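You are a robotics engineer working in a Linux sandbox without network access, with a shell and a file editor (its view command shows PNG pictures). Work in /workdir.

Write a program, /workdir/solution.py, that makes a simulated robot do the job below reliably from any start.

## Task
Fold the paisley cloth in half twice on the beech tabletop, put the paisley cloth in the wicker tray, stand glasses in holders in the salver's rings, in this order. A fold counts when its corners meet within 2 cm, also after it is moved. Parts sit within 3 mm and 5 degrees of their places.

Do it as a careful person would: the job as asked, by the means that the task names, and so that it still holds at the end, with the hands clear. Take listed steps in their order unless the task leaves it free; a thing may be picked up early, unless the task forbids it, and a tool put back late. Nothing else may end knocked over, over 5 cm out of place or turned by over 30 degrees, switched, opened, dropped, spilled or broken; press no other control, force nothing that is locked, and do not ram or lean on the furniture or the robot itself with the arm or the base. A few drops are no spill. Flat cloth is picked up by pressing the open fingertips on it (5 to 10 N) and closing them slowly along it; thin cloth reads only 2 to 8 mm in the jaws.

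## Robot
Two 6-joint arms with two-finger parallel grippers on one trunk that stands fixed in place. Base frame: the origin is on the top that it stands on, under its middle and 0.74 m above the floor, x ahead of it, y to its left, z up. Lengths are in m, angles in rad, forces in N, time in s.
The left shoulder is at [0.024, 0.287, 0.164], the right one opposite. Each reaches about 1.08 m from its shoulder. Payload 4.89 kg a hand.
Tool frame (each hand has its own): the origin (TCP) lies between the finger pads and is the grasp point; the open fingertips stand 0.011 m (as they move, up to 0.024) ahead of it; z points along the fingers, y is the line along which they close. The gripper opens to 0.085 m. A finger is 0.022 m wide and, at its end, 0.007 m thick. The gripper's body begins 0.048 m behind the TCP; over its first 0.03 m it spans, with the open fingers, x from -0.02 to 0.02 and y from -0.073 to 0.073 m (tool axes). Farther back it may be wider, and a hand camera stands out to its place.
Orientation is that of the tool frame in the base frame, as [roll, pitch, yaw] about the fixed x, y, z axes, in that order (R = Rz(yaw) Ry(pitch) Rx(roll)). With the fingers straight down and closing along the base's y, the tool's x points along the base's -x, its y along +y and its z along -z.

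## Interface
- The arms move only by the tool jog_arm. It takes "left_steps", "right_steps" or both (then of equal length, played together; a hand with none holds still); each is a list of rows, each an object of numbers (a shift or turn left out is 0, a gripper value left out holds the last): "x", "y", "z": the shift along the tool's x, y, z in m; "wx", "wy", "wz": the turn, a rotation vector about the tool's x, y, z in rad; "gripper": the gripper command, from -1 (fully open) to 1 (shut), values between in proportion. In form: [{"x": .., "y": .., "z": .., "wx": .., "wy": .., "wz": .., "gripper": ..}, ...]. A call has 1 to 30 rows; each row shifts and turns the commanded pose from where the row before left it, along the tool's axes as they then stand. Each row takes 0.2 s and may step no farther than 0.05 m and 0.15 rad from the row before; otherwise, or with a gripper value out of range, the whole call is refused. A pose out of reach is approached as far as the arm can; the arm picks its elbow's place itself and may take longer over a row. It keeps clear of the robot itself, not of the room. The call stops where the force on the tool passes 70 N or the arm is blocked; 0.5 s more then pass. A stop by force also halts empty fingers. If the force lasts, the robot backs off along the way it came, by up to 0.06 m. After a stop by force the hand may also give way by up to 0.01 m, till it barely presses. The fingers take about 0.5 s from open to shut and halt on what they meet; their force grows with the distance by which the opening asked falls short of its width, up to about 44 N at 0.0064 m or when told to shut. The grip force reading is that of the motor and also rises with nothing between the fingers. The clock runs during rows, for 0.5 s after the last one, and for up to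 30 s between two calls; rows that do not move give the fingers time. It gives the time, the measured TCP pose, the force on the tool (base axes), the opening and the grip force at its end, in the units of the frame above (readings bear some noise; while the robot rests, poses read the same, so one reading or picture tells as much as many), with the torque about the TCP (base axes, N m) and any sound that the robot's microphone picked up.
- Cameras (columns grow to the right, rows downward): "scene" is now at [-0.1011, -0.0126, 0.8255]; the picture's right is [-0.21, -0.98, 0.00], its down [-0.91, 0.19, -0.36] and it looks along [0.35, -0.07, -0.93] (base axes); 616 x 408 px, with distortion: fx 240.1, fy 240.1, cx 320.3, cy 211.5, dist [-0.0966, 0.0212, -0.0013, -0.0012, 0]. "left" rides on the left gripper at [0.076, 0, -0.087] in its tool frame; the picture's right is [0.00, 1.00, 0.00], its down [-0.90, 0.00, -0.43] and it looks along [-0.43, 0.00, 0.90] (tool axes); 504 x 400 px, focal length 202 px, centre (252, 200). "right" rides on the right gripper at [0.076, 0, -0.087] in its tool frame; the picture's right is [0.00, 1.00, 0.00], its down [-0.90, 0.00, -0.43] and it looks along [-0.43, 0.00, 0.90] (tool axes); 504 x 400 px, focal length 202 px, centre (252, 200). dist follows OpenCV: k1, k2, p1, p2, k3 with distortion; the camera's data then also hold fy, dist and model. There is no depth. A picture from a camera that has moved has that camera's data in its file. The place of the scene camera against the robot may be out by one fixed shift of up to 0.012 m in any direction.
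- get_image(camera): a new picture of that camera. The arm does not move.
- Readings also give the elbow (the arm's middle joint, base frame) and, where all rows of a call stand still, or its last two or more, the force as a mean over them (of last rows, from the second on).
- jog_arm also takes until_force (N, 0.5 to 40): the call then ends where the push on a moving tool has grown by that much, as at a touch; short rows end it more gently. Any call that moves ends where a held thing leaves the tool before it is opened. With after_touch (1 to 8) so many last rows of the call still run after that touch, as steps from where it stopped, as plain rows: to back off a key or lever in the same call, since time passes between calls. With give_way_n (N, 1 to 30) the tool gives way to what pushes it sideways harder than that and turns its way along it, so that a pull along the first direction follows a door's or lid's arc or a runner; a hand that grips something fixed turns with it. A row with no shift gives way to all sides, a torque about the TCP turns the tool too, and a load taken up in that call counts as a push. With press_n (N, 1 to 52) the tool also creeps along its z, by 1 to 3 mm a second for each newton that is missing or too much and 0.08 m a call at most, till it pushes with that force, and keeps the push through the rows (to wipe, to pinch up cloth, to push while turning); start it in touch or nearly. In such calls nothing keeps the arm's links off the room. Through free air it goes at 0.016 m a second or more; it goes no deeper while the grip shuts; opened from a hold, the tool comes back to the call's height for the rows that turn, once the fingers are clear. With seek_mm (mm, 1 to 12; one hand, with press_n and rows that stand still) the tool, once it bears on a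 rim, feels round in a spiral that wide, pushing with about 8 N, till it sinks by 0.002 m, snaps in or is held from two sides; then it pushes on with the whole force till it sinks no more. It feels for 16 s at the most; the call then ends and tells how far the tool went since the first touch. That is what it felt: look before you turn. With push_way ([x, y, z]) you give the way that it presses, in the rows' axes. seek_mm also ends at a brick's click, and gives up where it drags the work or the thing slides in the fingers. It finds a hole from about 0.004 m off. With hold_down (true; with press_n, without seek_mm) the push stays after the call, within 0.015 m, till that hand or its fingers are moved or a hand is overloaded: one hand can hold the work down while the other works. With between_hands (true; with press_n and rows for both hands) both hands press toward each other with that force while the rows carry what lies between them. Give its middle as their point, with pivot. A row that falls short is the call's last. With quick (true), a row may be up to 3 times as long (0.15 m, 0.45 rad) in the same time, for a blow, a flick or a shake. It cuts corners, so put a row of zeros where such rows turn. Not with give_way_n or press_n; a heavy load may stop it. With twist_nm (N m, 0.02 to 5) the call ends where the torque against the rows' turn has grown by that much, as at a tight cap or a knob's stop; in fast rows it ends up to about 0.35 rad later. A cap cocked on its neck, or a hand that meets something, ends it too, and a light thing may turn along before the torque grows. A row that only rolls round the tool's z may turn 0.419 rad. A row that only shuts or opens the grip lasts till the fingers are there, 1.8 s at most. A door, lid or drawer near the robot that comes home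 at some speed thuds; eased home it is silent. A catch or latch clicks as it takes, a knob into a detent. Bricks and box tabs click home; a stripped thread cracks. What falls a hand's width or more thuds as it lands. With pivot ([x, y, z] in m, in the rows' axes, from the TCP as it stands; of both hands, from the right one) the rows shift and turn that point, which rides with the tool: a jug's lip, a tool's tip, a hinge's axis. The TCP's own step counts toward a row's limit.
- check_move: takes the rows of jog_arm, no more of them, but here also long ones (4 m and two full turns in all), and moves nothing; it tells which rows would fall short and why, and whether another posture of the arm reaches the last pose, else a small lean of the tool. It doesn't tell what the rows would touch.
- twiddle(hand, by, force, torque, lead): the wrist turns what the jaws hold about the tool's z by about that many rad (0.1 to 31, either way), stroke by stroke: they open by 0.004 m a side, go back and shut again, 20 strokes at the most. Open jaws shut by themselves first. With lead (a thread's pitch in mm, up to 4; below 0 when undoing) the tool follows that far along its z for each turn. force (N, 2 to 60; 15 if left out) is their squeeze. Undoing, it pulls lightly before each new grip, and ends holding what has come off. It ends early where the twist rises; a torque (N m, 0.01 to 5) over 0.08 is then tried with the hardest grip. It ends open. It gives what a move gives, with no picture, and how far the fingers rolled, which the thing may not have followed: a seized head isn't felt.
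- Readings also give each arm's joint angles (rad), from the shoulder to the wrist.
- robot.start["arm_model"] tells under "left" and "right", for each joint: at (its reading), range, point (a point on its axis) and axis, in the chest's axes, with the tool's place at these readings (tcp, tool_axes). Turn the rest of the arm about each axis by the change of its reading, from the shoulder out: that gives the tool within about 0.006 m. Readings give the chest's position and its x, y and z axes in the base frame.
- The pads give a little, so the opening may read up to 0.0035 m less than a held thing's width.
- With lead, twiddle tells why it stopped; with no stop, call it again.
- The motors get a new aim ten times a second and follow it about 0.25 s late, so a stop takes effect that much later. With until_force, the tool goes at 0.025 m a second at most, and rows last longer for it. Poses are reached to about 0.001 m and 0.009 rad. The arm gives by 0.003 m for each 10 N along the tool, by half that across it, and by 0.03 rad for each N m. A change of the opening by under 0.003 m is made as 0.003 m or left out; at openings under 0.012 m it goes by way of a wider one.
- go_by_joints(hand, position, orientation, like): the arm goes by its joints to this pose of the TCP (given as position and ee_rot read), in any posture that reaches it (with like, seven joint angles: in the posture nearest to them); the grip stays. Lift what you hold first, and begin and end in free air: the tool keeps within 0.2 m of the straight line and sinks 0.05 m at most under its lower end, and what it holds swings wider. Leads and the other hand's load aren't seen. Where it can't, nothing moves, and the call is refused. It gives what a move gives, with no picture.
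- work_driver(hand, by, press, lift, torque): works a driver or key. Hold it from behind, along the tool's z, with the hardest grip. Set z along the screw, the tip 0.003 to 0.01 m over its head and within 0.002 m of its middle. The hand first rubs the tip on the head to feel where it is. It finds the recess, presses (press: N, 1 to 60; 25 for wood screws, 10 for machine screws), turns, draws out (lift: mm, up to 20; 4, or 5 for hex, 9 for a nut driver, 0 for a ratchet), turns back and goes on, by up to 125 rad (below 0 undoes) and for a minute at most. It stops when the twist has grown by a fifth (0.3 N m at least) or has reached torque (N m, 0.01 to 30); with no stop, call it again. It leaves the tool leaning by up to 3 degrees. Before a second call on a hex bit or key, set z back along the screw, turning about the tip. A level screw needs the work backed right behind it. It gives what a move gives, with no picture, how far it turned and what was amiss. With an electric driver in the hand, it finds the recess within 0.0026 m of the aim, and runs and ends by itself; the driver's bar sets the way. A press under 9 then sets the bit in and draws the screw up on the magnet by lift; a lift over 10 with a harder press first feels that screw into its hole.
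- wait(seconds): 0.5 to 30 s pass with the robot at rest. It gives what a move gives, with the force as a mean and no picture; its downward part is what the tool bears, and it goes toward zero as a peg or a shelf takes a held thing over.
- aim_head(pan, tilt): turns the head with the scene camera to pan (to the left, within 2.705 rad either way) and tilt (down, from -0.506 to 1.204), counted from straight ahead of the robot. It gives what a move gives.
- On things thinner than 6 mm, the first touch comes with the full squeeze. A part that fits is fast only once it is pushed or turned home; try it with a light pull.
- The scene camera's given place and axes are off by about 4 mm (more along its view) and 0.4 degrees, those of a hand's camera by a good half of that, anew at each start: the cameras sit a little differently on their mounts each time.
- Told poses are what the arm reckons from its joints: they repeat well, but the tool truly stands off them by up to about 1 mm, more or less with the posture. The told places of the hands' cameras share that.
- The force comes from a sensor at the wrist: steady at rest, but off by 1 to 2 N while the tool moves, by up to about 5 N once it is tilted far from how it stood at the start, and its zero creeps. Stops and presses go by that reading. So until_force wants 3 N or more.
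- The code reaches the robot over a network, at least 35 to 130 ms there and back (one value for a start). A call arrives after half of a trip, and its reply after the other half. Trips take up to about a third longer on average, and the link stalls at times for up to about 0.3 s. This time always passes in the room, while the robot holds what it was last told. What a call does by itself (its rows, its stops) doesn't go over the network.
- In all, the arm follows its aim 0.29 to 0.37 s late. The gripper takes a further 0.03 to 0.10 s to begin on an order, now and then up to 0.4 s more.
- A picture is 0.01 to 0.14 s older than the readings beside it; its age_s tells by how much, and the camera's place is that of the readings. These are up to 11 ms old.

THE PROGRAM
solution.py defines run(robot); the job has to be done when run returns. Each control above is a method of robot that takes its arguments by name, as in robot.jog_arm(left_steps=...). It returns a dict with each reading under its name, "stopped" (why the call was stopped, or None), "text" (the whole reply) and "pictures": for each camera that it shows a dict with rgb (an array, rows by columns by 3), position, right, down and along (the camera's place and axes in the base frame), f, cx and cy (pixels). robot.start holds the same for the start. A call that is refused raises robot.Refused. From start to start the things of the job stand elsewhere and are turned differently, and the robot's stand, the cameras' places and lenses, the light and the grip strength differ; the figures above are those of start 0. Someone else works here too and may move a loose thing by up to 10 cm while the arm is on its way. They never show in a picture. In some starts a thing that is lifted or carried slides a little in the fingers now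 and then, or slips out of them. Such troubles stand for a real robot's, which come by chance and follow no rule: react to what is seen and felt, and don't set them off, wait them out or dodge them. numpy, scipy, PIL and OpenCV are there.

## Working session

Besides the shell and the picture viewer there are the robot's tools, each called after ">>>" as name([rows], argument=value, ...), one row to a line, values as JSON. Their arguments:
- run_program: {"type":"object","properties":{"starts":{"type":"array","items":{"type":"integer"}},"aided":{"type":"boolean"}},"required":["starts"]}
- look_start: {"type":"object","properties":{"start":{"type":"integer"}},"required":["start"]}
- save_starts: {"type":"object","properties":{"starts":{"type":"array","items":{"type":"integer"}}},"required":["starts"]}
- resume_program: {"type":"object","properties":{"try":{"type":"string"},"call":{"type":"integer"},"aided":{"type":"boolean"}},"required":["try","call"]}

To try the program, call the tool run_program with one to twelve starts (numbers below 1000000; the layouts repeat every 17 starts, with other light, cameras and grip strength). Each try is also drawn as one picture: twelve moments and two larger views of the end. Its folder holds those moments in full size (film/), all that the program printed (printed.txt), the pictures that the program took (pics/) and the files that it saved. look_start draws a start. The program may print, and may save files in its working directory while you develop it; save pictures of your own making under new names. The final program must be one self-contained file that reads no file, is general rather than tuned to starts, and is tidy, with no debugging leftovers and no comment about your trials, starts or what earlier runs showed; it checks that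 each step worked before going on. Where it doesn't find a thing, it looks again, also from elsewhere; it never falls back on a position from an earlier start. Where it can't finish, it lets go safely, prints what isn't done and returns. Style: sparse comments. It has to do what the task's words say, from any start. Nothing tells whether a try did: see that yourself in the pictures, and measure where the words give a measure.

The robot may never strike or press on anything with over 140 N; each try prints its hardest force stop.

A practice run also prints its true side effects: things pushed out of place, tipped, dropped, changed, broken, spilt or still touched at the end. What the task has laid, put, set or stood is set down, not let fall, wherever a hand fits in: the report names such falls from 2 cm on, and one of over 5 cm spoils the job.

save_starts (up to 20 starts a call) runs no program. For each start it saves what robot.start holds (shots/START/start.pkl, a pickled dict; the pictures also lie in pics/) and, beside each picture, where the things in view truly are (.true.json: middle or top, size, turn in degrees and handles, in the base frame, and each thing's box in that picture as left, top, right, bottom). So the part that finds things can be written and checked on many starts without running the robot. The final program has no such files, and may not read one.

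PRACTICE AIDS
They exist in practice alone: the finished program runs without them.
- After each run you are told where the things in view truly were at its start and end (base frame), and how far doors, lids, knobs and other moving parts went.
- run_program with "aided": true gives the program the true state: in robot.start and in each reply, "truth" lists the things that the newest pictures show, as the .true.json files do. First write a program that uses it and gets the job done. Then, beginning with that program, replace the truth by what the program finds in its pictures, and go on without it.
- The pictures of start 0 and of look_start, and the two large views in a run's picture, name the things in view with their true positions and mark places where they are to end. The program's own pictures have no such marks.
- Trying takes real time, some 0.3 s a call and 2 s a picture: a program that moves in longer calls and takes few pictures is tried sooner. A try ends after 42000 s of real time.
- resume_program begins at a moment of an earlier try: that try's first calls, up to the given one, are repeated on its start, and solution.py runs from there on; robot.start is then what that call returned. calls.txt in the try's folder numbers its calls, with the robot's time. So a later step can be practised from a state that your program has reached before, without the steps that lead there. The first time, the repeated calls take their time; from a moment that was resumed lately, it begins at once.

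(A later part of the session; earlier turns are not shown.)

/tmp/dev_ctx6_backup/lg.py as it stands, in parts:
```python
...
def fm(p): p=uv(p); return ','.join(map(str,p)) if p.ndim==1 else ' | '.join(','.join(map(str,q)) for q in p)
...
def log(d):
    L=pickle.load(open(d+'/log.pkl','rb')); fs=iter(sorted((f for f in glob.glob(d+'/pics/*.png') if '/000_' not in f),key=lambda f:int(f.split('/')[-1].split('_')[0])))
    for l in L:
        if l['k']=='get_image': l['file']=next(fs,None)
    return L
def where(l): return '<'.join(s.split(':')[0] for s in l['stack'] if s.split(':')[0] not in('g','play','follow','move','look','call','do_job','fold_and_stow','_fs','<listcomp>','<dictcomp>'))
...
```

```bash
cd /workdir/dev && cat a7.py && python a7.py 021 102 103 104 105 106 107 108 109 110 112 115 2>&1 | tail -120
```

```text
from lg import *
# corner offsets through the cloth job: all relative to c2 (bottom layer), in the packet's own axes
for d in sys.argv[2:]:
    L=log(f'runs/{sys.argv[1]}_start{d}'); st={}; print('==',d); last=None
    for l in L:
        st.update(l)
        if 'n' in l and l['k']=='jog_arm':
            w=where(l); t=things(l,'paisley cloth')
            if t and any(k in w for k in ('first_fold','second_fold','stow')) and 'pinch_near' not in w:
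                c=np.array(t[0]['own_corners'])
                if last is not None and abs(c-last).max()<.0025: continue
                last=c
                D=lambda a,b: '%2d'%round(1000*np.linalg.norm(c[a]-c[b]))
                s='c0-c1 '+fm(c[0]-c[1])+' c3-c2 '+fm(c[3]-c[2])
                if np.linalg.norm(c[1]-c[2])<.1: s+=' c1-c2 '+fm(c[1]-c[2])+' | 01 %s 32 %s 12 %s 03 %s 13 %s 02 %s'%(D(0,1),D(3,2),D(1,2),D(0,3),D(1,3),D(0,2))
                print('  ',l['n'],'<'.join(x[:7] for x in w.split('<')[:3]).ljust(23),s,'c2',fm(c[2]),'w',round(1000*st['right_grip_width'],1))
        if l['k']=='trouble': print('  T',l['name'],l['text'][:60])
   121 drag<second_            c0-c1 -3,-3,10 c3-c2 -3,-8,11 c2 411,-67,1 w 70.4
   130 move2<clamp<clamp_o     c0-c1 0,-3,5 c3-c2 -3,-8,11 c2 411,-67,1 w 2.4
   131 move2<carry<second_     c0-c1 0,6,3 c3-c2 -3,-8,11 c2 411,-67,1 w 2.4
   133 move2<carry<second_     c0-c1 0,4,1 c3-c2 1,-8,2 c1-c2 6,-8,29 | 01  4 32  8 12 31 03 29 13 28 02 31 c2 410,-66,1 w 2.4
   134 move2<second_           c0-c1 -1,11,-5 c3-c2 1,-8,2 c1-c2 6,3,5 | 01 12 32  8 12  8 03 22 13 12 02 15 c2 410,-66,1 w 15.6
   141 drag<stow               c0-c1 2,-11,-9 c3-c2 -1,8,2 c1-c2 -5,-2,5 | 01 14 32  8 12  7 03 21 13 11 02 14 c2 262,-448,1 w 50.4
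   150 drag<clamp_o<stow       c0-c1 2,-11,-9 c3-c2 1,8,2 c1-c2 -6,-1,5 | 01 14 32  8 12  8 03 21 13 12 02 13 c2 262,-455,1 w 60.7
   157 move2<clamp<clamp_o     c0-c1 0,-10,-4 c3-c2 1,8,2 c1-c2 -5,-1,7 | 01 11 32  8 12  9 03 19 13 11 02 12 c2 263,-457,2 w 4.4
   161 move2<stow              c0-c1 5,-15,-2 c3-c2 -5,15,-5 c1-c2 -12,12,6 | 01 16 32 16 12 18 03 20 13 13 02  9 c2 269,-387,241 w 4.0
   167 move2<stow              c0-c1 5,-15,-1 c3-c2 -6,16,-6 c1-c2 -13,13,5 | 01 16 32 18 12 20 03 20 13 13 02  9 c2 557,-211,245 w 4.0
   174 move2<stow              c0-c1 4,-16,-1 c3-c2 -6,16,-6 c1-c2 -13,15,5 | 01 16 32 18 12 21 03 20 13 13 02 10 c2 583,-168,246 w 4.0
   176 move2<stow              c0-c1 1,-9,4 c3-c2 1,3,-4 c1-c2 -4,0,6 | 01 10 32  5 12  7 03 19 13 12 02 14 c2 569,-306,23 w 4.4
   177 move2<stow              c0-c1 3,-16,-5 c3-c2 -3,7,2 c1-c2 -8,5,5 | 01 17 32  8 12 10 03 18 13  6 02 12 c2 570,-320,6 w 22.4
  T stow the cloth is not where it was
== 108
   87 carry<first_f           c0-c1 -123,-8,90 c3-c2 -118,-21,91 c2 397,29,1 w 2.5
   90 carry<first_f           c0-c1 -40,-3,10 c3-c2 -37,-13,12 c2 394,29,1 w 2.5
   91 lift<first_f            c0-c1 -39,-4,6 c3-c2 -32,-15,8 c2 388,29,1 w 2.5
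   92 bear<first_f            c0-c1 -39,-4,2 c3-c2 -33,-14,7 c2 388,29,1 w 2.5
   95 unroll<first_f          c0-c1 -4,-4,7 c3-c2 4,-11,13 c2 395,27,1 w 47.9
   96 lift<unroll<first_f     c0-c1 -2,-4,4 c3-c2 4,-11,13 c2 395,27,1 w 47.5
   106 bear<press<drag         c0-c1 -1,-4,9 c3-c2 4,-11,13 c2 395,27,1 w 68.4
   107 drag<second_            c0-c1 -1,-4,2 c3-c2 2,-11,13 c2 365,-69,1 w 68.0
   117 move2<clamp<clamp_o     c0-c1 0,-3,5 c3-c2 2,-11,13 c2 365,-69,1 w 2.5
   118 move2<carry<second_     c0-c1 -1,4,9 c3-c2 2,-11,13 c2 365,-69,1 w 2.5
   120 move2<carry<second_     c0-c1 1,11,2 c3-c2 6,-10,2 c1-c2 1,-8,24 | 01 11 32 12 12 25 03 27 13 22 02 26 c2 365,-68,1 w 2.5
   121 move2<second_           c0-c1 -1,13,-5 c3-c2 6,-11,2 c1-c2 2,-1,5 | 01 14 32 13 12  5 03 23 13 11 02 12 c2 365,-68,1 w 15.5
   128 drag<stow               c0-c1 2,-12,-6 c3-c2 -6,11,2 c1-c2 -3,1,5 | 01 14 32 13 12  6 03 22 13 10 02 11 c2 206,-450,1 w 50.4
   137 drag<clamp_o<stow       c0-c1 1,-13,-5 c3-c2 -6,11,2 c1-c2 -4,2,4 | 01 14 32 13 12  6 03 22 13  9 02 11 c2 207,-459,1 w 60.8
   144 move2<clamp<clamp_o     c0-c1 1,-11,-4 c3-c2 -6,10,2 c1-c2 -3,0,6 | 01 11 32 12 12  7 03 21 13 11 02 11 c2 207,-459,3 w 4.3
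   148 move2<stow              c0-c1 -1,-13,0 c3-c2 -13,23,0 c1-c2 -9,18,9 | 01 13 32 26 12 22 03 21 13 11 02 14 c2 214,-391,243 w 4.0
   154 move2<stow              c0-c1 0,-13,0 c3-c2 -13,23,0 c1-c2 -10,17,10 | 01 13 32 26 12 22 03 21 13 12 02 15 c2 543,-182,246 w 4.0
   156 move2<stow              c0-c1 1,-11,5 c3-c2 -7,10,-5 c1-c2 -5,9,8 | 01 12 32 13 12 13 03 22 13 13 02 14 c2 535,-327,24 w 4.3
   157 move2<stow              c0-c1 3,-17,-3 c3-c2 -11,16,2 c1-c2 -8,16,5 | 01 17 32 20 12 18 03 18 13  4 02  6 c2 539,-344,6 w 22.3
  T transfer DROPPED ON PURPOSE
== 109
   130 carry<first_f           c0-c1 -126,-1,90 c3-c2 -118,-19,92 c2 414,30,1 w 2.4
   133 carry<first_f           c0-c1 -41,1,10 c3-c2 -35,-14,12 c2 409,30,1 w 2.4
   134 lift<first_f            c0-c1 -42,2,5 c3-c2 -31,-16,8 c2 404,31,1 w 2.4
   136 bear<first_f            c0-c1 -41,1,2 c3-c2 -30,-16,4 c2 403,31,1 w 2.4
   140 unroll<first_f          c0-c1 -15,6,24 c3-c2 4,-11,13 c2 406,30,1 w 48.0
   141 lift<unroll<first_f     c0-c1 -6,1,16 c3-c2 5,-12,12 c2 406,30,1 w 47.5
   151 bear<press<drag         c0-c1 -3,-3,6 c3-c2 4,-11,13 c2 406,30,1 w 70.8
   153 drag<second_            c0-c1 -3,-4,4 c3-c2 5,-12,13 c2 369,-69,1 w 70.8
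   162 move2<clamp<clamp_o     c0-c1 -1,-1,7 c3-c2 5,-12,12 c2 369,-69,1 w 2.9
   163 move2<carry<second_     c0-c1 -4,13,4 c3-c2 5,-12,13 c2 369,-69,1 w 2.4
   165 move2<carry<second_     c0-c1 -6,8,-4 c3-c2 7,-10,2 c1-c2 6,-8,29 | 01 11 32 12 12 31 03 26 13 27 02 25 c2 370,-69,1 w 2.4
   166 move2<second_           c0-c1 -1,10,-11 c3-c2 7,-10,2 c1-c2 5,1,13 | 01 15 32 12 12 14 03 21 13 15 02 11 c2 370,-69,1 w 15.6
   174 drag<stow               c0-c1 3,-10,-12 c3-c2 -8,10,2 c1-c2 -7,0,13 | 01 16 32 13 12 15 03 20 13 15 02 11 c2 222,-451,1 w 50.4
   184 drag<clamp_o<stow       c0-c1 1,-10,-11 c3-c2 -7,11,2 c1-c2 -6,1,12 | 01 15 32 13 12 14 03 21 13 15 02 10 c2 223,-456,1 w 60.7
   191 move2<clamp<clamp_o     c0-c1 3,-10,-7 c3-c2 -6,11,1 c1-c2 -6,-1,7 | 01 12 32 12 12  9 03 22 13 13 02 12 c2 223,-456,1 w 4.0
   195 move2<stow              c0-c1 3,-14,-6 c3-c2 -13,24,0 c1-c2 -12,16,10 | 01 16 32 27 12 23 03 23 13 13 02 10 c2 229,-387,241 w 3.5
   201 move2<stow              c0-c1 0,-14,-5 c3-c2 -9,26,0 c1-c2 -10,18,10 | 01 15 32 28 12 23 03 22 13 13 02 12 c2 545,-158,243 w 3.5
   203 move2<stow              c0-c1 0,-16,-3 c3-c2 -5,8,-6 c1-c2 -4,10,9 | 01 16 32 11 12 14 03 18 13 15 02  9 c2 513,-296,24 w 4.0
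   204 move2<stow              c0-c1 1,-16,-6 c3-c2 -8,13,3 c1-c2 -7,11,7 | 01 17 32 16 12 15 03 18 13  5 02  7 c2 513,-310,6 w 22.0
  T look_again the holder is no longer where it was
  T transfer the holder is no longer where it was
  T transfer the fingers met something on their way down
  T transfer DROPPED ON PURPOSE
  T transfer an arm fell short of its goal
== 110
   157 carry<first_f           c0-c1 -122,5,90 c3-c2 -120,-1,92 c2 431,-8,1 w 2.3
   160 carry<first_f           c0-c1 -41,1,11 c3-c2 -45,-5,12 c2 431,-8,1 w 2.3
   161 lift<first_f            c0-c1 -40,1,6 c3-c2 -43,-5,8 c2 431,-9,1 w 2.3
   162 bear<first_f            c0-c1 -39,1,3 c3-c2 -42,-6,4 c2 430,-8,1 w 2.3
   165 unroll<first_f          c0-c1 -5,-2,11 c3-c2 -7,-7,14 c2 431,-9,1 w 48.1
   177 drag<second_            c0-c1 -4,-1,14 c3-c2 -7,-7,14 c2 354,-69,1 w 70.8
   186 move2<clamp<clamp_o     c0-c1 -1,-1,7 c3-c2 -6,-7,13 c2 353,-69,1 w 2.8
   187 move2<carry<second_     c0-c1 -1,6,3 c3-c2 -6,-7,13 c2 353,-69,1 w 2.3
   189 move2<carry<second_     c0-c1 -2,8,-1 c3-c2 -3,-7,4 c1-c2 6,-15,32 | 01  8 32  9 12 36 03 28 13 30 02 32 c2 351,-61,1 w 2.3
   190 move2<second_           c0-c1 -1,8,-5 c3-c2 -3,-7,2 c1-c2 6,-1,5 | 01 10 32  8 12  8 03 16 13 11 02  8 c2 351,-62,1 w 15.6
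   197 drag<stow               c0-c1 3,-8,-5 c3-c2 2,6,2 c1-c2 -8,2,5 | 01 10 32  7 12  9 03 15 13 11 02  8 c2 204,-454,1 w 50.4
   206 drag<clamp_o<stow       c0-c1 1,-8,-5 c3-c2 3,7,2 c1-c2 -7,3,5 | 01 10 32  8 12  9 03 15 13 11 02  8 c2 203,-463,0 w 60.7
   213 move2<clamp<clamp_o     c0-c1 1,-9,-2 c3-c2 3,7,1 c1-c2 -7,4,9 | 01  9 32  8 12 12 03 16 13 13 02 11 c2 204,-465,3 w 3.9
   217 move2<stow              c0-c1 4,-12,-1 c3-c2 0,8,0 c1-c2 -10,10,8 | 01 13 32  8 12 16 03 14 13 13 02 10 c2 205,-386,243 w 3.9
   223 move2<stow              c0-c1 4,-12,-1 c3-c2 1,6,-2 c1-c2 -8,7,6 | 01 13 32  6 12 13 03 14 13 13 02  9 c2 523,-150,247 w 3.9
   225 move2<stow              c0-c1 3,-10,5 c3-c2 2,4,-4 c1-c2 -9,9,3 | 01 11 32  6 12 13 03 15 13 14 02 10 c2 535,-303,31 w 3.9
   226 move2<stow              c0-c1 5,-15,-2 c3-c2 -1,6,2 c1-c2 -11,14,4 | 01 16 32  7 12 19 03  9 13 13 02  7 c2 539,-318,6 w 22.1
== 112
   155 carry<first_f           c0-c1 -124,-4,89 c3-c2 -117,-9,92 c2 446,-11,1 w 2.5
   158 carry<first_f           c0-c1 -40,-3,11 c3-c2 -40,-8,12 c2 445,-11,1 w 2.5
   159 lift<first_f            c0-c1 -40,-3,6 c3-c2 -36,-9,8 c2 441,-10,1 w 2.5
   160 bear<first_f            c0-c1 -39,-2,3 c3-c2 -35,-9,6 c2 440,-10,1 w 2.5
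   165 unroll<first_f          c0-c1 -1,-4,6 c3-c2 -1,-9,14 c2 441,-11,1 w 48.0
   177 drag<second_            c0-c1 -1,-4,10 c3-c2 -1,-10,13 c2 385,-66,1 w 70.4
   178 lift<drag<second_       c0-c1 0,-3,7 c3-c2 -1,-10,14 c2 385,-66,1 w 70.1
   186 move2<clamp<clamp_o     c0-c1 1,-1,7 c3-c2 -1,-11,13 c2 384,-66,1 w 2.5
   187 move2<carry<second_     c0-c1 3,17,4 c3-c2 -1,-11,14 c2 384,-66,1 w 2.5
   189 move2<carry<second_     c0-c1 -1,18,-6 c3-c2 4,-8,2 c1-c2 4,-19,35 | 01 19 32 10 12 40 03 28 13 35 02 29 c2 383,-65,1 w 2.5
   190 move2<second_           c0-c1 -1,12,-8 c3-c2 4,-9,1 c1-c2 4,1,8 | 01 14 32 10 12  9 03 23 13 13 02 14 c2 383,-65,1 w 15.5
   197 drag<stow               c0-c1 2,-12,-12 c3-c2 -5,9,1 c1-c2 -6,0,8 | 01 17 32 10 12 10 03 22 13 12 02 13 c2 232,-447,1 w 50.5
   206 drag<clamp_o<stow       c0-c1 0,-11,-12 c3-c2 -2,9,1 c1-c2 -5,-1,8 | 01 16 32  9 12  9 03 22 13 12 02 14 c2 231,-450,1 w 60.8
   213 move2<clamp<clamp_o     c0-c1 0,-11,-9 c3-c2 -2,9,2 c1-c2 -4,0,11 | 01 14 32 10 12 12 03 21 13 13 02 12 c2 232,-453,1 w 4.0
   217 move2<stow              c0-c1 2,-18,-6 c3-c2 -9,18,-5 c1-c2 -11,15,9 | 01 19 32 21 12 20 03 22 13 14 02  9 c2 237,-384,239 w 3.7
   227 move2<stow              c0-c1 8,-17,-7 c3-c2 -6,11,-7 c1-c2 -10,7,9 | 01 20 32 14 12 15 03 23 13 17 02 10 c2 536,-198,239 w 3.7
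   229 move2<stow              c0-c1 4,-11,3 c3-c2 -16,16,-7 c1-c2 -15,9,6 | 01 12 32 23 12 18 03 24 13 14 02 14 c2 581,-351,20 w 3.7
   230 move2<stow              c0-c1 5,-15,-3 c3-c2 -16,20,0 c1-c2 -16,15,3 | 01 16 32 25 12 22 03 20 13  6 02 11 c2 581,-358,6 w 21.7
  T stow an arm fell short of its goal
  T survey an arm fell short of its goal
== 115
   78 carry<first_f           c0-c1 -127,-14,88 c3-c2 -118,-26,92 c2 486,28,1 w 2.3
   81 carry<first_f           c0-c1 -42,-4,11 c3-c2 -39,-15,12 c2 484,27,1 w 2.3
   82 lift<first_f            c0-c1 -42,-5,6 c3-c2 -33,-16,7 c2 478,27,1 w 2.3
   83 bear<first_f            c0-c1 -40,-5,2 c3-c2 -33,-16,4 c2 478,27,1 w 2.3
   86 unroll<first_f          c0-c1 -8,-4,14 c3-c2 -1,-11,13 c2 479,26,1 w 48.1
   87 lift<unroll<first_f     c0-c1 -4,-3,8 c3-c2 0,-11,13 c2 479,26,1 w 47.7
   98 drag<second_            c0-c1 -4,-4,2 c3-c2 0,-11,13 c2 467,-66,1 w 70.8
   107 move2<clamp<clamp_o     c0-c1 -3,1,13 c3-c2 0,-11,13 c2 467,-66,1 w 2.3
   108 move2<carry<second_     c0-c1 -4,6,3 c3-c2 0,-11,13 c2 467,-66,1 w 2.3
   110 move2<carry<second_     c0-c1 -3,6,-2 c3-c2 3,-10,2 c1-c2 9,-9,31 | 01  7 32 10 12 34 03 28 13 30 02 30 c2 467,-66,1 w 2.3
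   111 move2<second_           c0-c1 -4,8,-5 c3-c2 4,-11,2 c1-c2 9,1,5 | 01 11 32 11 12 10 03 20 13 13 02 10 c2 467,-66,1 w 15.5
   118 drag<stow               c0-c1 5,-8,-5 c3-c2 -4,10,2 c1-c2 -11,-1,5 | 01 10 32 11 12 12 03 19 13 13 02 10 c2 323,-450,1 w 50.4
   127 drag<clamp_o<stow       c0-c1 4,-8,-5 c3-c2 -3,10,2 c1-c2 -10,0,5 | 01 11 32 10 12 11 03 19 13 13 02 10 c2 324,-460,1 w 60.9
   134 move2<clamp<clamp_o     c0-c1 4,-8,-7 c3-c2 -4,9,1 c1-c2 -10,0,8 | 01 12 32 10 12 13 03 18 13 13 02 10 c2 325,-461,1 w 4.4
   138 move2<stow              c0-c1 5,-11,-3 c3-c2 -5,8,0 c1-c2 -11,3,9 | 01 12 32  9 12 15 03 17 13 12 02 12 c2 325,-382,242 w 4.0
   149 move2<stow              c0-c1 6,-10,-2 c3-c2 -4,8,-2 c1-c2 -11,1,6 | 01 12 32  9 12 13 03 17 13 13 02 11 c2 610,-192,240 w 4.0
   151 move2<stow              c0-c1 4,-9,1 c3-c2 -8,11,-2 c1-c2 -16,11,9 | 01 10 32 13 12 21 03 15 13 13 02 16 c2 615,-351,25 w 4.0
   152 move2<stow              c0-c1 4,-16,-3 c3-c2 -8,10,1 c1-c2 -15,13,5 | 01 16 32 13 12 21 03 12 13  8 02 11 c2 614,-360,6 w 22.1
  T stow an arm fell short of its goal
  T survey an arm fell short of its goal
```

```bash
cd /workdir/dev && cat lg.py a2.py a6.py && python a6.py 021 112 115 116 107 2>&1 | cut -c1-260 | tail -80
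```

```text
import os;os.chdir("/workdir")
import pickle,glob,numpy as np,sys
np.set_printoptions(suppress=True,precision=3,linewidth=200)
U=np.array([1,1,0])/2**.5;V=np.array([-1,1,0])/2**.5;Z=np.array([0,0,1.])
def uv(p): p=np.asarray(p,float)[...,:3]; return np.round(1000*np.stack([p@U,p@V,p@Z],-1)).astype(int)
def fm(p): p=uv(p); return ','.join(map(str,p)) if p.ndim==1 else ' | '.join(','.join(map(str,q)) for q in p)
def things(l,name):
    t=l.get('truth') or []
    if isinstance(t,dict): t=t['things']
    return [x for x in t if x['name']==name]
def log(d):
    L=pickle.load(open(d+'/log.pkl','rb')); fs=iter(sorted((f for f in glob.glob(d+'/pics/*.png') if '/000_' not in f),key=lambda f:int(f.split('/')[-1].split('_')[0])))
    for l in L:
        if l['k']=='get_image': l['file']=next(fs,None)
    return L
def where(l): return '<'.join(s.split(':')[0] for s in l['stack'] if s.split(':')[0] not in('g','play','follow','move','look','call','do_job','fold_and_stow','_fs','<listcomp>','<dictcomp>'))
def views(L,pred,shift=True):
    from tl import View,load,Rotation
    st={}; out=[]
    for l in L:
        st.update(l)
        if l['k']=='get_image' and pred(l):
            h=l['kw']['camera']
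            out.append(View(load(l['file'])) if h=='scene' else View(load(l['file']),l['shift'][h]*shift,(np.array(st[h+'_position']),Rotation.from_euler('xyz',st[h+'_ee_rot']).as_matrix(),st[h+'_grip_width'])))
    return out
from lg import *
L=log(sys.argv[1]); a,b=int(sys.argv[2]),int(sys.argv[3]); st={}; n=0; hand=sys.argv[4] if len(sys.argv)>4 else 'right'; names=sys.argv[5:] or ['paisley cloth']
for l in L:
    n=l.get('n',n); st.update(l)
    if not a<=n<=b or l['k']=='check_move': continue
    if 'n' in l:
        T=[fm(t['own_corners']) if 'own_corners' in t else fm(t['centre'])+f"/{t['yaw']:.0f}/{t['tilt']}" for nm in names for t in things(l,nm)]
        print(n,st['time'],'<'.join(where(l).split('<')[:2]),' ; '.join(T) if T!=st.get('T') else '','w',round(1000*st['left_grip_width'],1),round(1000*st['right_grip_width'],1),fm(st[hand+'_position']),(l.get('file') or '').split('/')[-1],(l.get('stopped') or '')[:50]); st['T']=T
    elif l['k']=='trouble': print('   TROUBLE',l['name'],l['text'])
    elif l['name'] in('top_corner','outer_corner'): print('  ',l['name'][:3],fm(l['out']))
    elif l['name'] in('skew','press'): print('  ',l['name'],l['out'])
    elif l['name'] in('look_again','fit_held'): print('  ',l['name'],fm(l['out']['top']),l['out']['axis'],round(l['out']['score'],2))
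    elif l['name']=='survey': print('   survey',fm(l['out'][0]),[c['kind'][0]+fm(c['top'])+'/%.2f/%.0f'%(c['score'],np.degrees(np.arccos(c['axis'][2]))) for c in l['out'][1]])
    elif l['name'] in('clamp_place',): print('  ',l['name'],l['out'])
from lg import *
# last calls before each trouble
for d in sys.argv[2:]:
    L=log(f'runs/{sys.argv[1]}_start{d}'); print('==',d); seen=set()
    for i,l in enumerate(L):
        if l['k']=='trouble':
            J=[m for m in L[:i] if m['k']=='jog_arm' ]
            m=J[-1]
            if m['n'] in seen: continue
            seen.add(m['n'])
            print(' ',l['name'],l['text'][:50],'| call',m['n'],[s for s in m['stack'] if s.split(':')[0] not in('g','call','play')][:4],'L',fm(m['left_position']),'R',fm(m['right_position']),np.round(m['right_ee_rot'],2),'jR',m['right_joint angles'],'F',m['left_force'],m['right_force'])
== 112
  stow an arm fell short of its goal | call 230 ['follow:668', 'move:681', 'move2:1609', 'stow:1130'] L 646,-10,295 R 618,-364,68 [ 2.65  0.   -2.1 ] jR [0.487, 1.381, 0.0, 0.026, 1.138, 1.152, -0.609] F [-0.7, -0.1, 0.2] [-0.2, 1.3, -0.3]
  survey an arm fell short of its goal | call 236 ['follow:668', 'travel:716', 'park:721', 'survey:1221'] L 646,-10,295 R -36,-683,-108 [ 3.04 -0.56  2.26] jR [-0.682, 0.623, 0.0, 2.126, 2.218, 1.37, 0.171] F [-0.1, 0.0, -0.1] [0.0, 1.4, -0.1]
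== 115
  stow an arm fell short of its goal | call 152 ['follow:668', 'move:681', 'move2:1609', 'stow:1130'] L 694,-25,292 R 646,-378,84 [ 2.65  0.   -2.35] jR [0.469, 1.377, 0.0, 0.021, 1.239, 1.105, -0.356] F [0.2, 0.2, -0.5] [-0.6, -0.3, 0.0]
  survey an arm fell short of its goal | call 158 ['follow:668', 'travel:716', 'park:721', 'survey:1221'] L 694,-25,293 R -82,-598,-124 [ 2.99 -0.51  2.09] jR [-0.86, 0.571, 0.0, 2.484, 2.578, 1.33, 0.173] F [-0.1, 0.1, -0.1] [-0.7, 0.5, -0.2]
== 116
  pinch_near_corners the cloth is not where it was | call 59 ['follow:668', 'travel:716', 'pinch_near_corners:912', 'first_fold:962'] L 265,-11,150 R 220,-330,150 [-3.1   0.   -0.92] jR [0.517, 0.021, 0.0, 2.089, 2.147, 1.564, -1.703] F [-0.4, 0.2, 0.0] [0.3, 
== 107
  stow the cloth is not where it was | call 181 ['follow:668', 'move:681', 'move2:1609', 'look_down:731'] L 669,-233,242 R -611,-293,306 [-3.14  0.    0.65] jR [-2.868, -0.384, 0.0, 1.981, 1.602, 1.573, -0.374] F [-0.7, 0.6, 0.4] [0.5, 0.5, 0.4]
```

```bash
cd /workdir/dev && python - <<'E'
from lg import *
for d,a in ((112,218),(115,140)):
    L=log(f'runs/021_start{d}'); print('==',d)
    for l in L:
        if l.get('n',0)>=a:
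            if l['k']=='jog_arm': print(l['n'],l['time'],where(l)[:30],fm(l['right_position']),np.round(l['right_ee_rot'],2),l['right_joint angles'],l['stopped'],l['text'][:200])
            elif l['k']=='check_move': print(l['n'],'check',where(l)[:30],l['text'][:150])
        if l.get('name')=='lay_way': print([fm(p['tcp']) for p in l['out']])
E
```

```text
== 112
218 check reaches<lay_way<stow right hand would fall short: row 2 (row 2: joint 3 at its end (1 is at the shoulder); short by 0.03 m and 0.017 rad; no clear posture reaches the last
219 check reaches<lay_way<stow right hand would fall short: row 2 (row 2: joint 3 at its end (1 is at the shoulder); short by 0.011 m and 0.017 rad; another posture of the arm reach
220 check reaches<lay_way<stow every row is in reach
221 check reaches<lay_way<stow right hand would fall short: row 3 (row 3: joint 3 at its end (1 is at the shoulder); short by 0.015 m and 0.052 rad; another posture of the arm reach
222 check reaches<lay_way<stow every row is in reach
223 check reaches<lay_way<stow right hand would fall short: row 4 (row 4: joint 3 at its end (1 is at the shoulder); short by 0.012 m and 0.017 rad; no clear posture reaches the las
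224 check reaches<lay_way<stow every row is in reach
225 check reaches<lay_way<stow every row is in reach
226 check reaches<lay_way<stow every row is in reach
['574,-197,261', '575,-197,206', '586,-239,157', '601,-294,95', '613,-339,42']
227 334.9 move2<stow 575,-198,263 [ 2.28  0.16 -2.1 ] [0.578, 1.011, 0.0, 0.394, 1.047, 0.761, -0.689] None 
229 339.9 move2<stow 613,-338,42 [ 2.64  0.01 -2.1 ] [0.513, 1.257, 0.0, 0.353, 1.346, 1.14, -0.588] None 
230 341.9 move2<stow 618,-364,68 [ 2.65  0.   -2.1 ] [0.487, 1.381, 0.0, 0.026, 1.138, 1.152, -0.609] None 
231 343.2 grip<let_go 618,-364,68 [ 2.65  0.   -2.1 ] [0.489, 1.379, 0.0, 0.028, 1.14, 1.152, -0.607] None 
232 344.0 move2<let_go 618,-364,68 [ 2.65  0.   -2.1 ] [0.489, 1.379, 0.0, 0.028, 1.14, 1.152, -0.607] None 
233 345.5 grip<let_go 618,-364,68 [ 2.65  0.   -2.1 ] [0.489, 1.379, 0.0, 0.028, 1.14, 1.152, -0.607] None 
234 346.4 move2<let_go 617,-364,87 [ 2.65  0.01 -2.11] [0.487, 1.361, 0.0, 0.021, 1.121, 1.152, -0.606] None 
235 347.2 travel<park<survey 614,-364,108 [ 2.65  0.02 -2.11] [0.487, 1.335, 0.0, 0.021, 1.101, 1.15, -0.606] None 
236 352.5 travel<park<survey -36,-683,-108 [ 3.04 -0.56  2.26] [-0.682, 0.623, 0.0, 2.126, 2.218, 1.37, 0.171] None 
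237 353.8 grip<let_go -36,-683,-108 [ 3.04 -0.56  2.26] [-0.682, 0.623, 0.0, 2.126, 2.218, 1.372, 0.171] None 
238 354.6 move2<let_go -36,-683,-108 [ 3.04 -0.56  2.26] [-0.682, 0.623, 0.0, 2.126, 2.218, 1.372, 0.171] None 
239 355.9 grip<let_go -36,-683,-108 [ 3.04 -0.56  2.26] [-0.682, 0.623, 0.0, 2.126, 2.218, 1.372, 0.171] None 
240 358.4 move2<let_go -35,-682,150 [ 3.04 -0.55  2.26] [-0.679, 0.117, 0.0, 1.932, 1.522, 1.37, 0.173] None 
== 115
140 check reaches<lay_way<stow right hand would fall short: row 2 (row 2: joint 3 at its end (1 is at the shoulder); short by 0.024 m and 0.0 rad; no clear posture reaches the last 
141 check reaches<lay_way<stow every row is in reach
142 check reaches<lay_way<stow right hand would fall short: row 3 (row 3: joint 3 at its end (1 is at the shoulder); short by 0.035 m and 0.105 rad; no clear posture reaches the las
143 check reaches<lay_way<stow every row is in reach
144 check reaches<lay_way<stow right hand would fall short: row 4 (row 4: joint 3 at its end (1 is at the shoulder); short by 0.033 m and 0.07 rad; no clear posture reaches the last
145 check reaches<lay_way<stow every row is in reach
146 check reaches<lay_way<stow right hand would fall short: row 5 (row 5: joint 3 at its end (1 is at the shoulder); short by 0.02 m and 0.052 rad; no clear posture reaches the last
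147 check reaches<lay_way<stow every row is in reach
148 check reaches<lay_way<stow every row is in reach
['644,-199,260', '645,-199,205', '645,-242,157', '645,-299,95', '647,-346,42']
149 287.0 move2<stow 644,-198,260 [ 2.24  0.16 -2.35] [0.578, 1.121, 0.0, 0.269, 1.274, 0.67, -0.347] None 
151 292.6 move2<stow 647,-345,43 [ 2.64  0.   -2.35] [0.503, 1.29, 0.0, 0.307, 1.449, 1.094, -0.323] None 
152 295.2 move2<stow 646,-378,84 [ 2.65  0.   -2.35] [0.469, 1.377, 0.0, 0.021, 1.239, 1.105, -0.356] None 
153 296.6 grip<let_go 645,-378,84 [ 2.65  0.   -2.35] [0.469, 1.377, 0.0, 0.021, 1.237, 1.105, -0.356] None 
154 297.5 move2<let_go 645,-378,84 [ 2.65  0.   -2.35] [0.469, 1.377, 0.0, 0.021, 1.237, 1.105, -0.356] None 
155 299.1 grip<let_go 645,-378,84 [ 2.65  0.   -2.35] [0.469, 1.377, 0.0, 0.021, 1.237, 1.105, -0.356] None 
156 300.2 move2<let_go 643,-378,106 [ 2.66  0.01 -2.35] [0.469, 1.34, 0.0, 0.04, 1.23, 1.107, -0.356] None 
157 301.1 travel<park<survey 642,-377,118 [ 2.66  0.02 -2.36] [0.469, 1.335, 0.0, 0.021, 1.21, 1.107, -0.354] None 
158 306.7 travel<park<survey -82,-598,-124 [ 2.99 -0.51  2.09] [-0.86, 0.571, 0.0, 2.484, 2.578, 1.33, 0.173] None 
159 308.1 grip<let_go -82,-598,-124 [ 2.99 -0.51  2.09] [-0.859, 0.572, 0.0, 2.482, 2.576, 1.33, 0.173] None 
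160 309.1 move2<let_go -82,-598,-124 [ 2.99 -0.51  2.09] [-0.859, 0.571, 0.0, 2.482, 2.576, 1.33, 0.173] None 
161 310.4 grip<let_go -82,-598,-124 [ 2.99 -0.51  2.09] [-0.859, 0.571, 0.0, 2.482, 2.576, 1.33, 0.173] None 
162 313.2 move2<let_go -82,-598,149 [ 2.99 -0.5   2.09] [-0.86, -0.208, 0.0, 2.243, 1.564, 1.332, 0.173] None 
```

View /workdir/runs/021_start115/film.png

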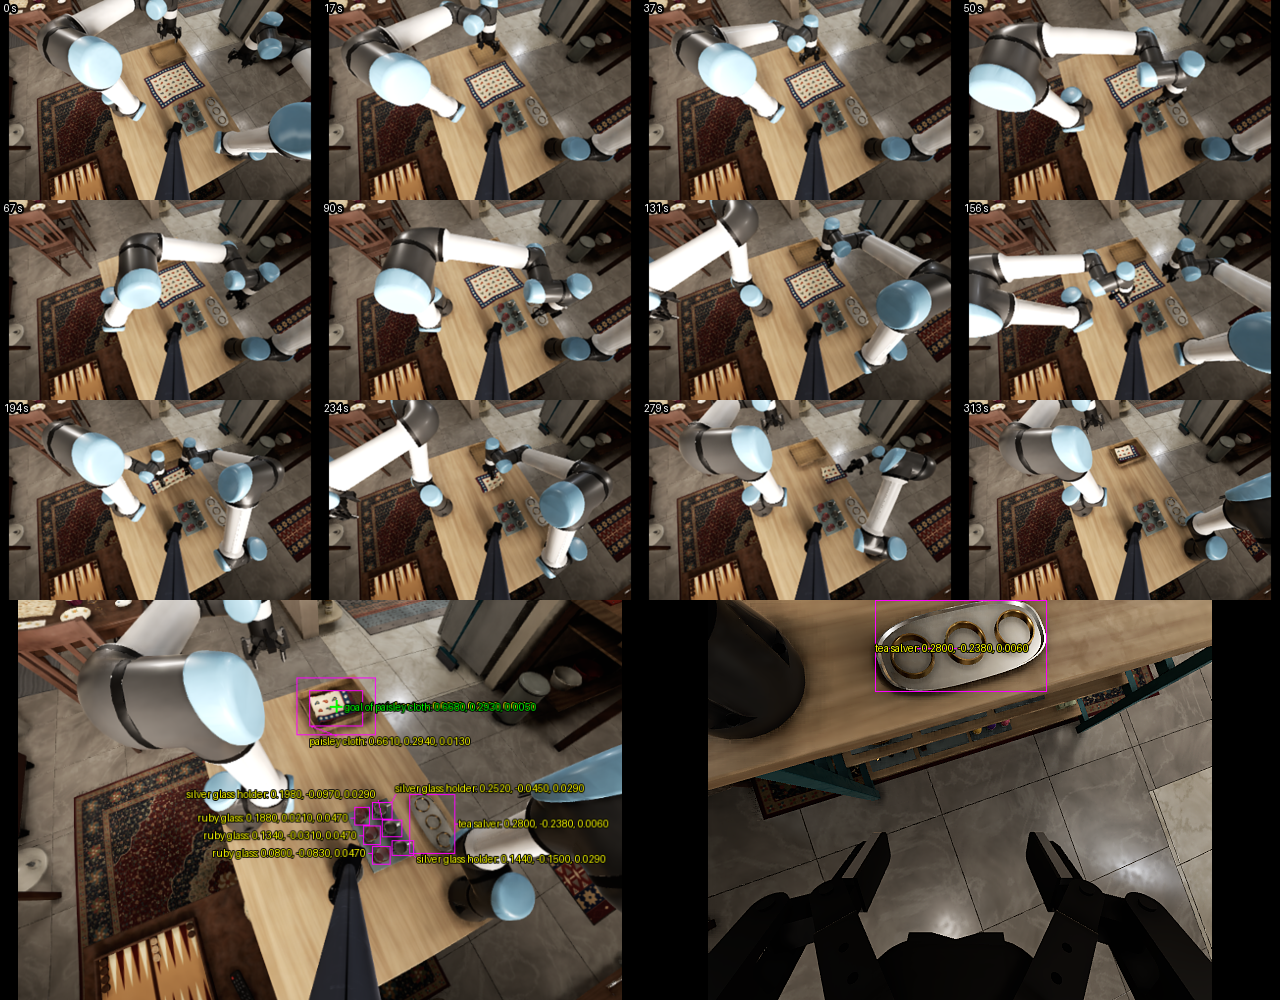

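```bash
cd /workdir/dev && cat mont.py tl.py && python - <<'E'
from lg import *
for d in (102,104,107,116):
    L=log(f'runs/021_start{d}'); print('==',d); n=0; st={}
    for l in L:
        n=l.get('n',n); st.update(l)
        if l.get('name')=='near' and (d in(102,104) and l['what']=='salver' or d==107 and l['what']=='tray'):
            print(n,l['what'],None if l['out'] is None else (fm(l['out'][:3]),round(np.degrees(l['out'][3]),1),round(l['score'],2)),where(l)[:40],st.get('file','').split('/')[-1])
        if d==116 and l['k']=='get_image' and n<62: print(n,where(l)[:40],l['file'].split('/')[-1])
E
```

```text
import sys,cv2,numpy as np
# mont.py out cols scale files...
out,cols,sc=sys.argv[1],int(sys.argv[2]),float(sys.argv[3])
ims=[]
for f in sys.argv[4:]:
    im=cv2.imread(f); im=cv2.resize(im,None,fx=sc,fy=sc,interpolation=cv2.INTER_CUBIC if sc>1 else cv2.INTER_AREA)
    cv2.putText(im,f.split('/')[-1][:-4],(3,14),0,0.5,(0,255,255),1); ims.append(im)
H=max(i.shape[0] for i in ims);W=max(i.shape[1] for i in ims)
rows=-(-len(ims)//cols)
M=np.zeros((rows*H,cols*W,3),np.uint8)
for k,i in enumerate(ims): M[k//cols*H:k//cols*H+i.shape[0],k%cols*W:k%cols*W+i.shape[1]]=i
cv2.imwrite(out,M)
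import sys,time; sys.path.insert(0,'/workdir/dev')
import cam
from cam import load,runlog,true_cups,zoom,sheet,proj
for f in ('p0_head','p1_see','p2_rig','p3_cloth','p4_glass'): exec(open(f'/workdir/dev/{f}.py').read())
def mkview(l,shift=(0,0,0)):
    d=load(l['file']); return View(d,shift,None if l['cam']=='scene' else (*l['pose'],l['w']))
def truth(l,name): return [t for t in l['truth'] if t['name']==name]
== 102
51 salver ('1,-373,0', np.float64(43.9), 0.49) locate 063_left.png
57 salver ('1,-372,0', np.float64(43.7), 0.51) survey 071_left.png
178 salver ('1,-372,0', np.float64(43.9), 0.52) survey 210_left.png
190 salver ('0,-374,0', np.float64(43.3), 0.49) check_seat<transfer<persist 223_left.png
208 salver ('1,-371,0', np.float64(42.6), 0.37) survey<persist 243_left.png
220 salver ('1,-373,0', np.float64(44.0), 0.44) check_seat<transfer<persist 256_left.png
238 salver ('1,-370,0', np.float64(42.1), 0.28) survey<persist 275_left.png
250 salver ('2,-372,0', np.float64(45.9), 0.39) check_seat<transfer<persist 288_left.png
268 salver ('2,-370,0', np.float64(42.0), 0.29) survey<persist 307_left.png
274 salver ('2,-373,0', np.float64(44.4), 0.36) check_seat<transfer<persist 314_left.png
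292 salver None survey<persist 333_left.png
298 salver ('1,-372,0', np.float64(43.3), 0.37) locate<survey<persist 339_left.png
322 salver None survey<persist 364_left.png
328 salver ('2,-373,0', np.float64(43.7), 0.33) locate<survey<persist 370_left.png
358 salver None survey<persist 402_left.png
364 salver ('1,-372,0', np.float64(43.4), 0.32) locate<survey<persist 408_left.png
394 salver None survey<persist 439_left.png
400 salver ('3,-371,0', np.float64(44.0), 0.25) locate<survey<persist 446_left.png
492 salver None survey<persist 539_left.png
498 salver ('1,-373,0', np.float64(43.3), 0.24) locate<survey<persist 545_left.png
525 salver None survey<persist 574_left.png
531 salver ('3,-372,0', np.float64(44.1), 0.26) locate<survey<persist 580_left.png
555 salver None survey<persist 605_left.png
561 salver None locate<survey<persist 611_left.png
590 salver None locate<survey<persist 640_left.png
630 salver None locate<survey<persist 680_left.png
642 salver None locate<survey<persist 692_left.png
648 salver None locate<survey<persist 699_left.png
663 salver None locate<survey<persist 714_left.png
669 salver None locate<survey<persist 720_left.png
681 salver None locate<survey<persist 732_left.png
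687 salver None locate<survey<persist 739_left.png
== 104
51 salver ('-61,-362,0', np.float64(43.9), 0.48) locate 063_left.png
57 salver ('-61,-362,0', np.float64(44.1), 0.53) survey 070_left.png
174 salver ('-61,-362,0', np.float64(44.1), 0.53) survey 204_left.png
196 salver ('-62,-364,0', np.float64(44.2), 0.55) check_seat<transfer<persist 227_left.png
214 salver ('-61,-361,0', np.float64(43.7), 0.41) survey<persist 246_left.png
220 salver ('-61,-363,0', np.float64(43.9), 0.42) check_seat<transfer<persist 253_left.png
238 salver ('-61,-361,0', np.float64(43.5), 0.31) survey<persist 272_left.png
244 salver ('-61,-362,0', np.float64(43.5), 0.33) check_seat<transfer<persist 279_left.png
262 salver None survey<persist 298_left.png
268 salver ('-61,-363,0', np.float64(43.8), 0.36) locate<survey<persist 304_left.png
303 salver None survey<persist 341_left.png
309 salver ('-61,-362,0', np.float64(43.1), 0.31) locate<survey<persist 347_left.png
333 salver None survey<persist 372_left.png
339 salver ('-60,-361,0', np.float64(43.7), 0.25) locate<survey<persist 379_left.png
363 salver None survey<persist 404_left.png
369 salver None locate<survey<persist 410_left.png
376 salver None locate<survey<persist 417_left.png
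382 salver None locate<survey<persist 423_left.png
394 salver None locate<survey<persist 436_left.png
400 salver None locate<survey<persist 442_left.png
415 salver None locate<survey<persist 457_left.png
421 salver None locate<survey<persist 464_left.png
519 salver None locate<survey<persist 562_left.png
== 107
26 tray None locate 032_left.png
32 tray None locate 040_left.png
47 tray ('616,-277,0', np.float64(43.8), 0.57) locate 058_left.png
160 tray ('617,-276,0', np.float64(43.4), 0.62) stow 190_left.png
168 tray ('642,-232,0', np.float64(133.0), 0.41) stow 199_left.png
175 tray None stow 206_left.png
== 116
3 overviews<guesses<locate 004_scene.png
7 look_down<locate 009_left.png
10 look_down<locate 013_left.png
13 look_down<calibrate 017_left.png
16 look_down<calibrate 020_left.png
19 look_down<calibrate 024_left.png
20 overviews<guesses<locate 025_scene.png
23 look_down<locate 028_left.png
26 look_down<locate 032_left.png
27 overviews<guesses<locate 033_scene.png
30 look_down<locate 037_left.png
33 look_down<locate 040_left.png
36 look_down<two_views<survey 044_left.png
39 look_down<two_views<survey 047_left.png
45 look_down<calibrate 055_right.png
48 look_down<calibrate 059_right.png
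51 look_down<calibrate 063_right.png
55 look_down<find_table 068_right.png
58 look_down<find_table 071_right.png
60 pinch_near_corners<first_fold 074_left.png
```

```bash
cd /workdir && python dev/mont.py /tmp/m.png 3 1 runs/021_start116/pics/074_left.png runs/021_start107/pics/190_left.png runs/021_start107/pics/199_left.png runs/021_start107/pics/206_left.png runs/021_start104/pics/404_left.png runs/021_start104/pics/410_left.png
```

```text
(no output)
```

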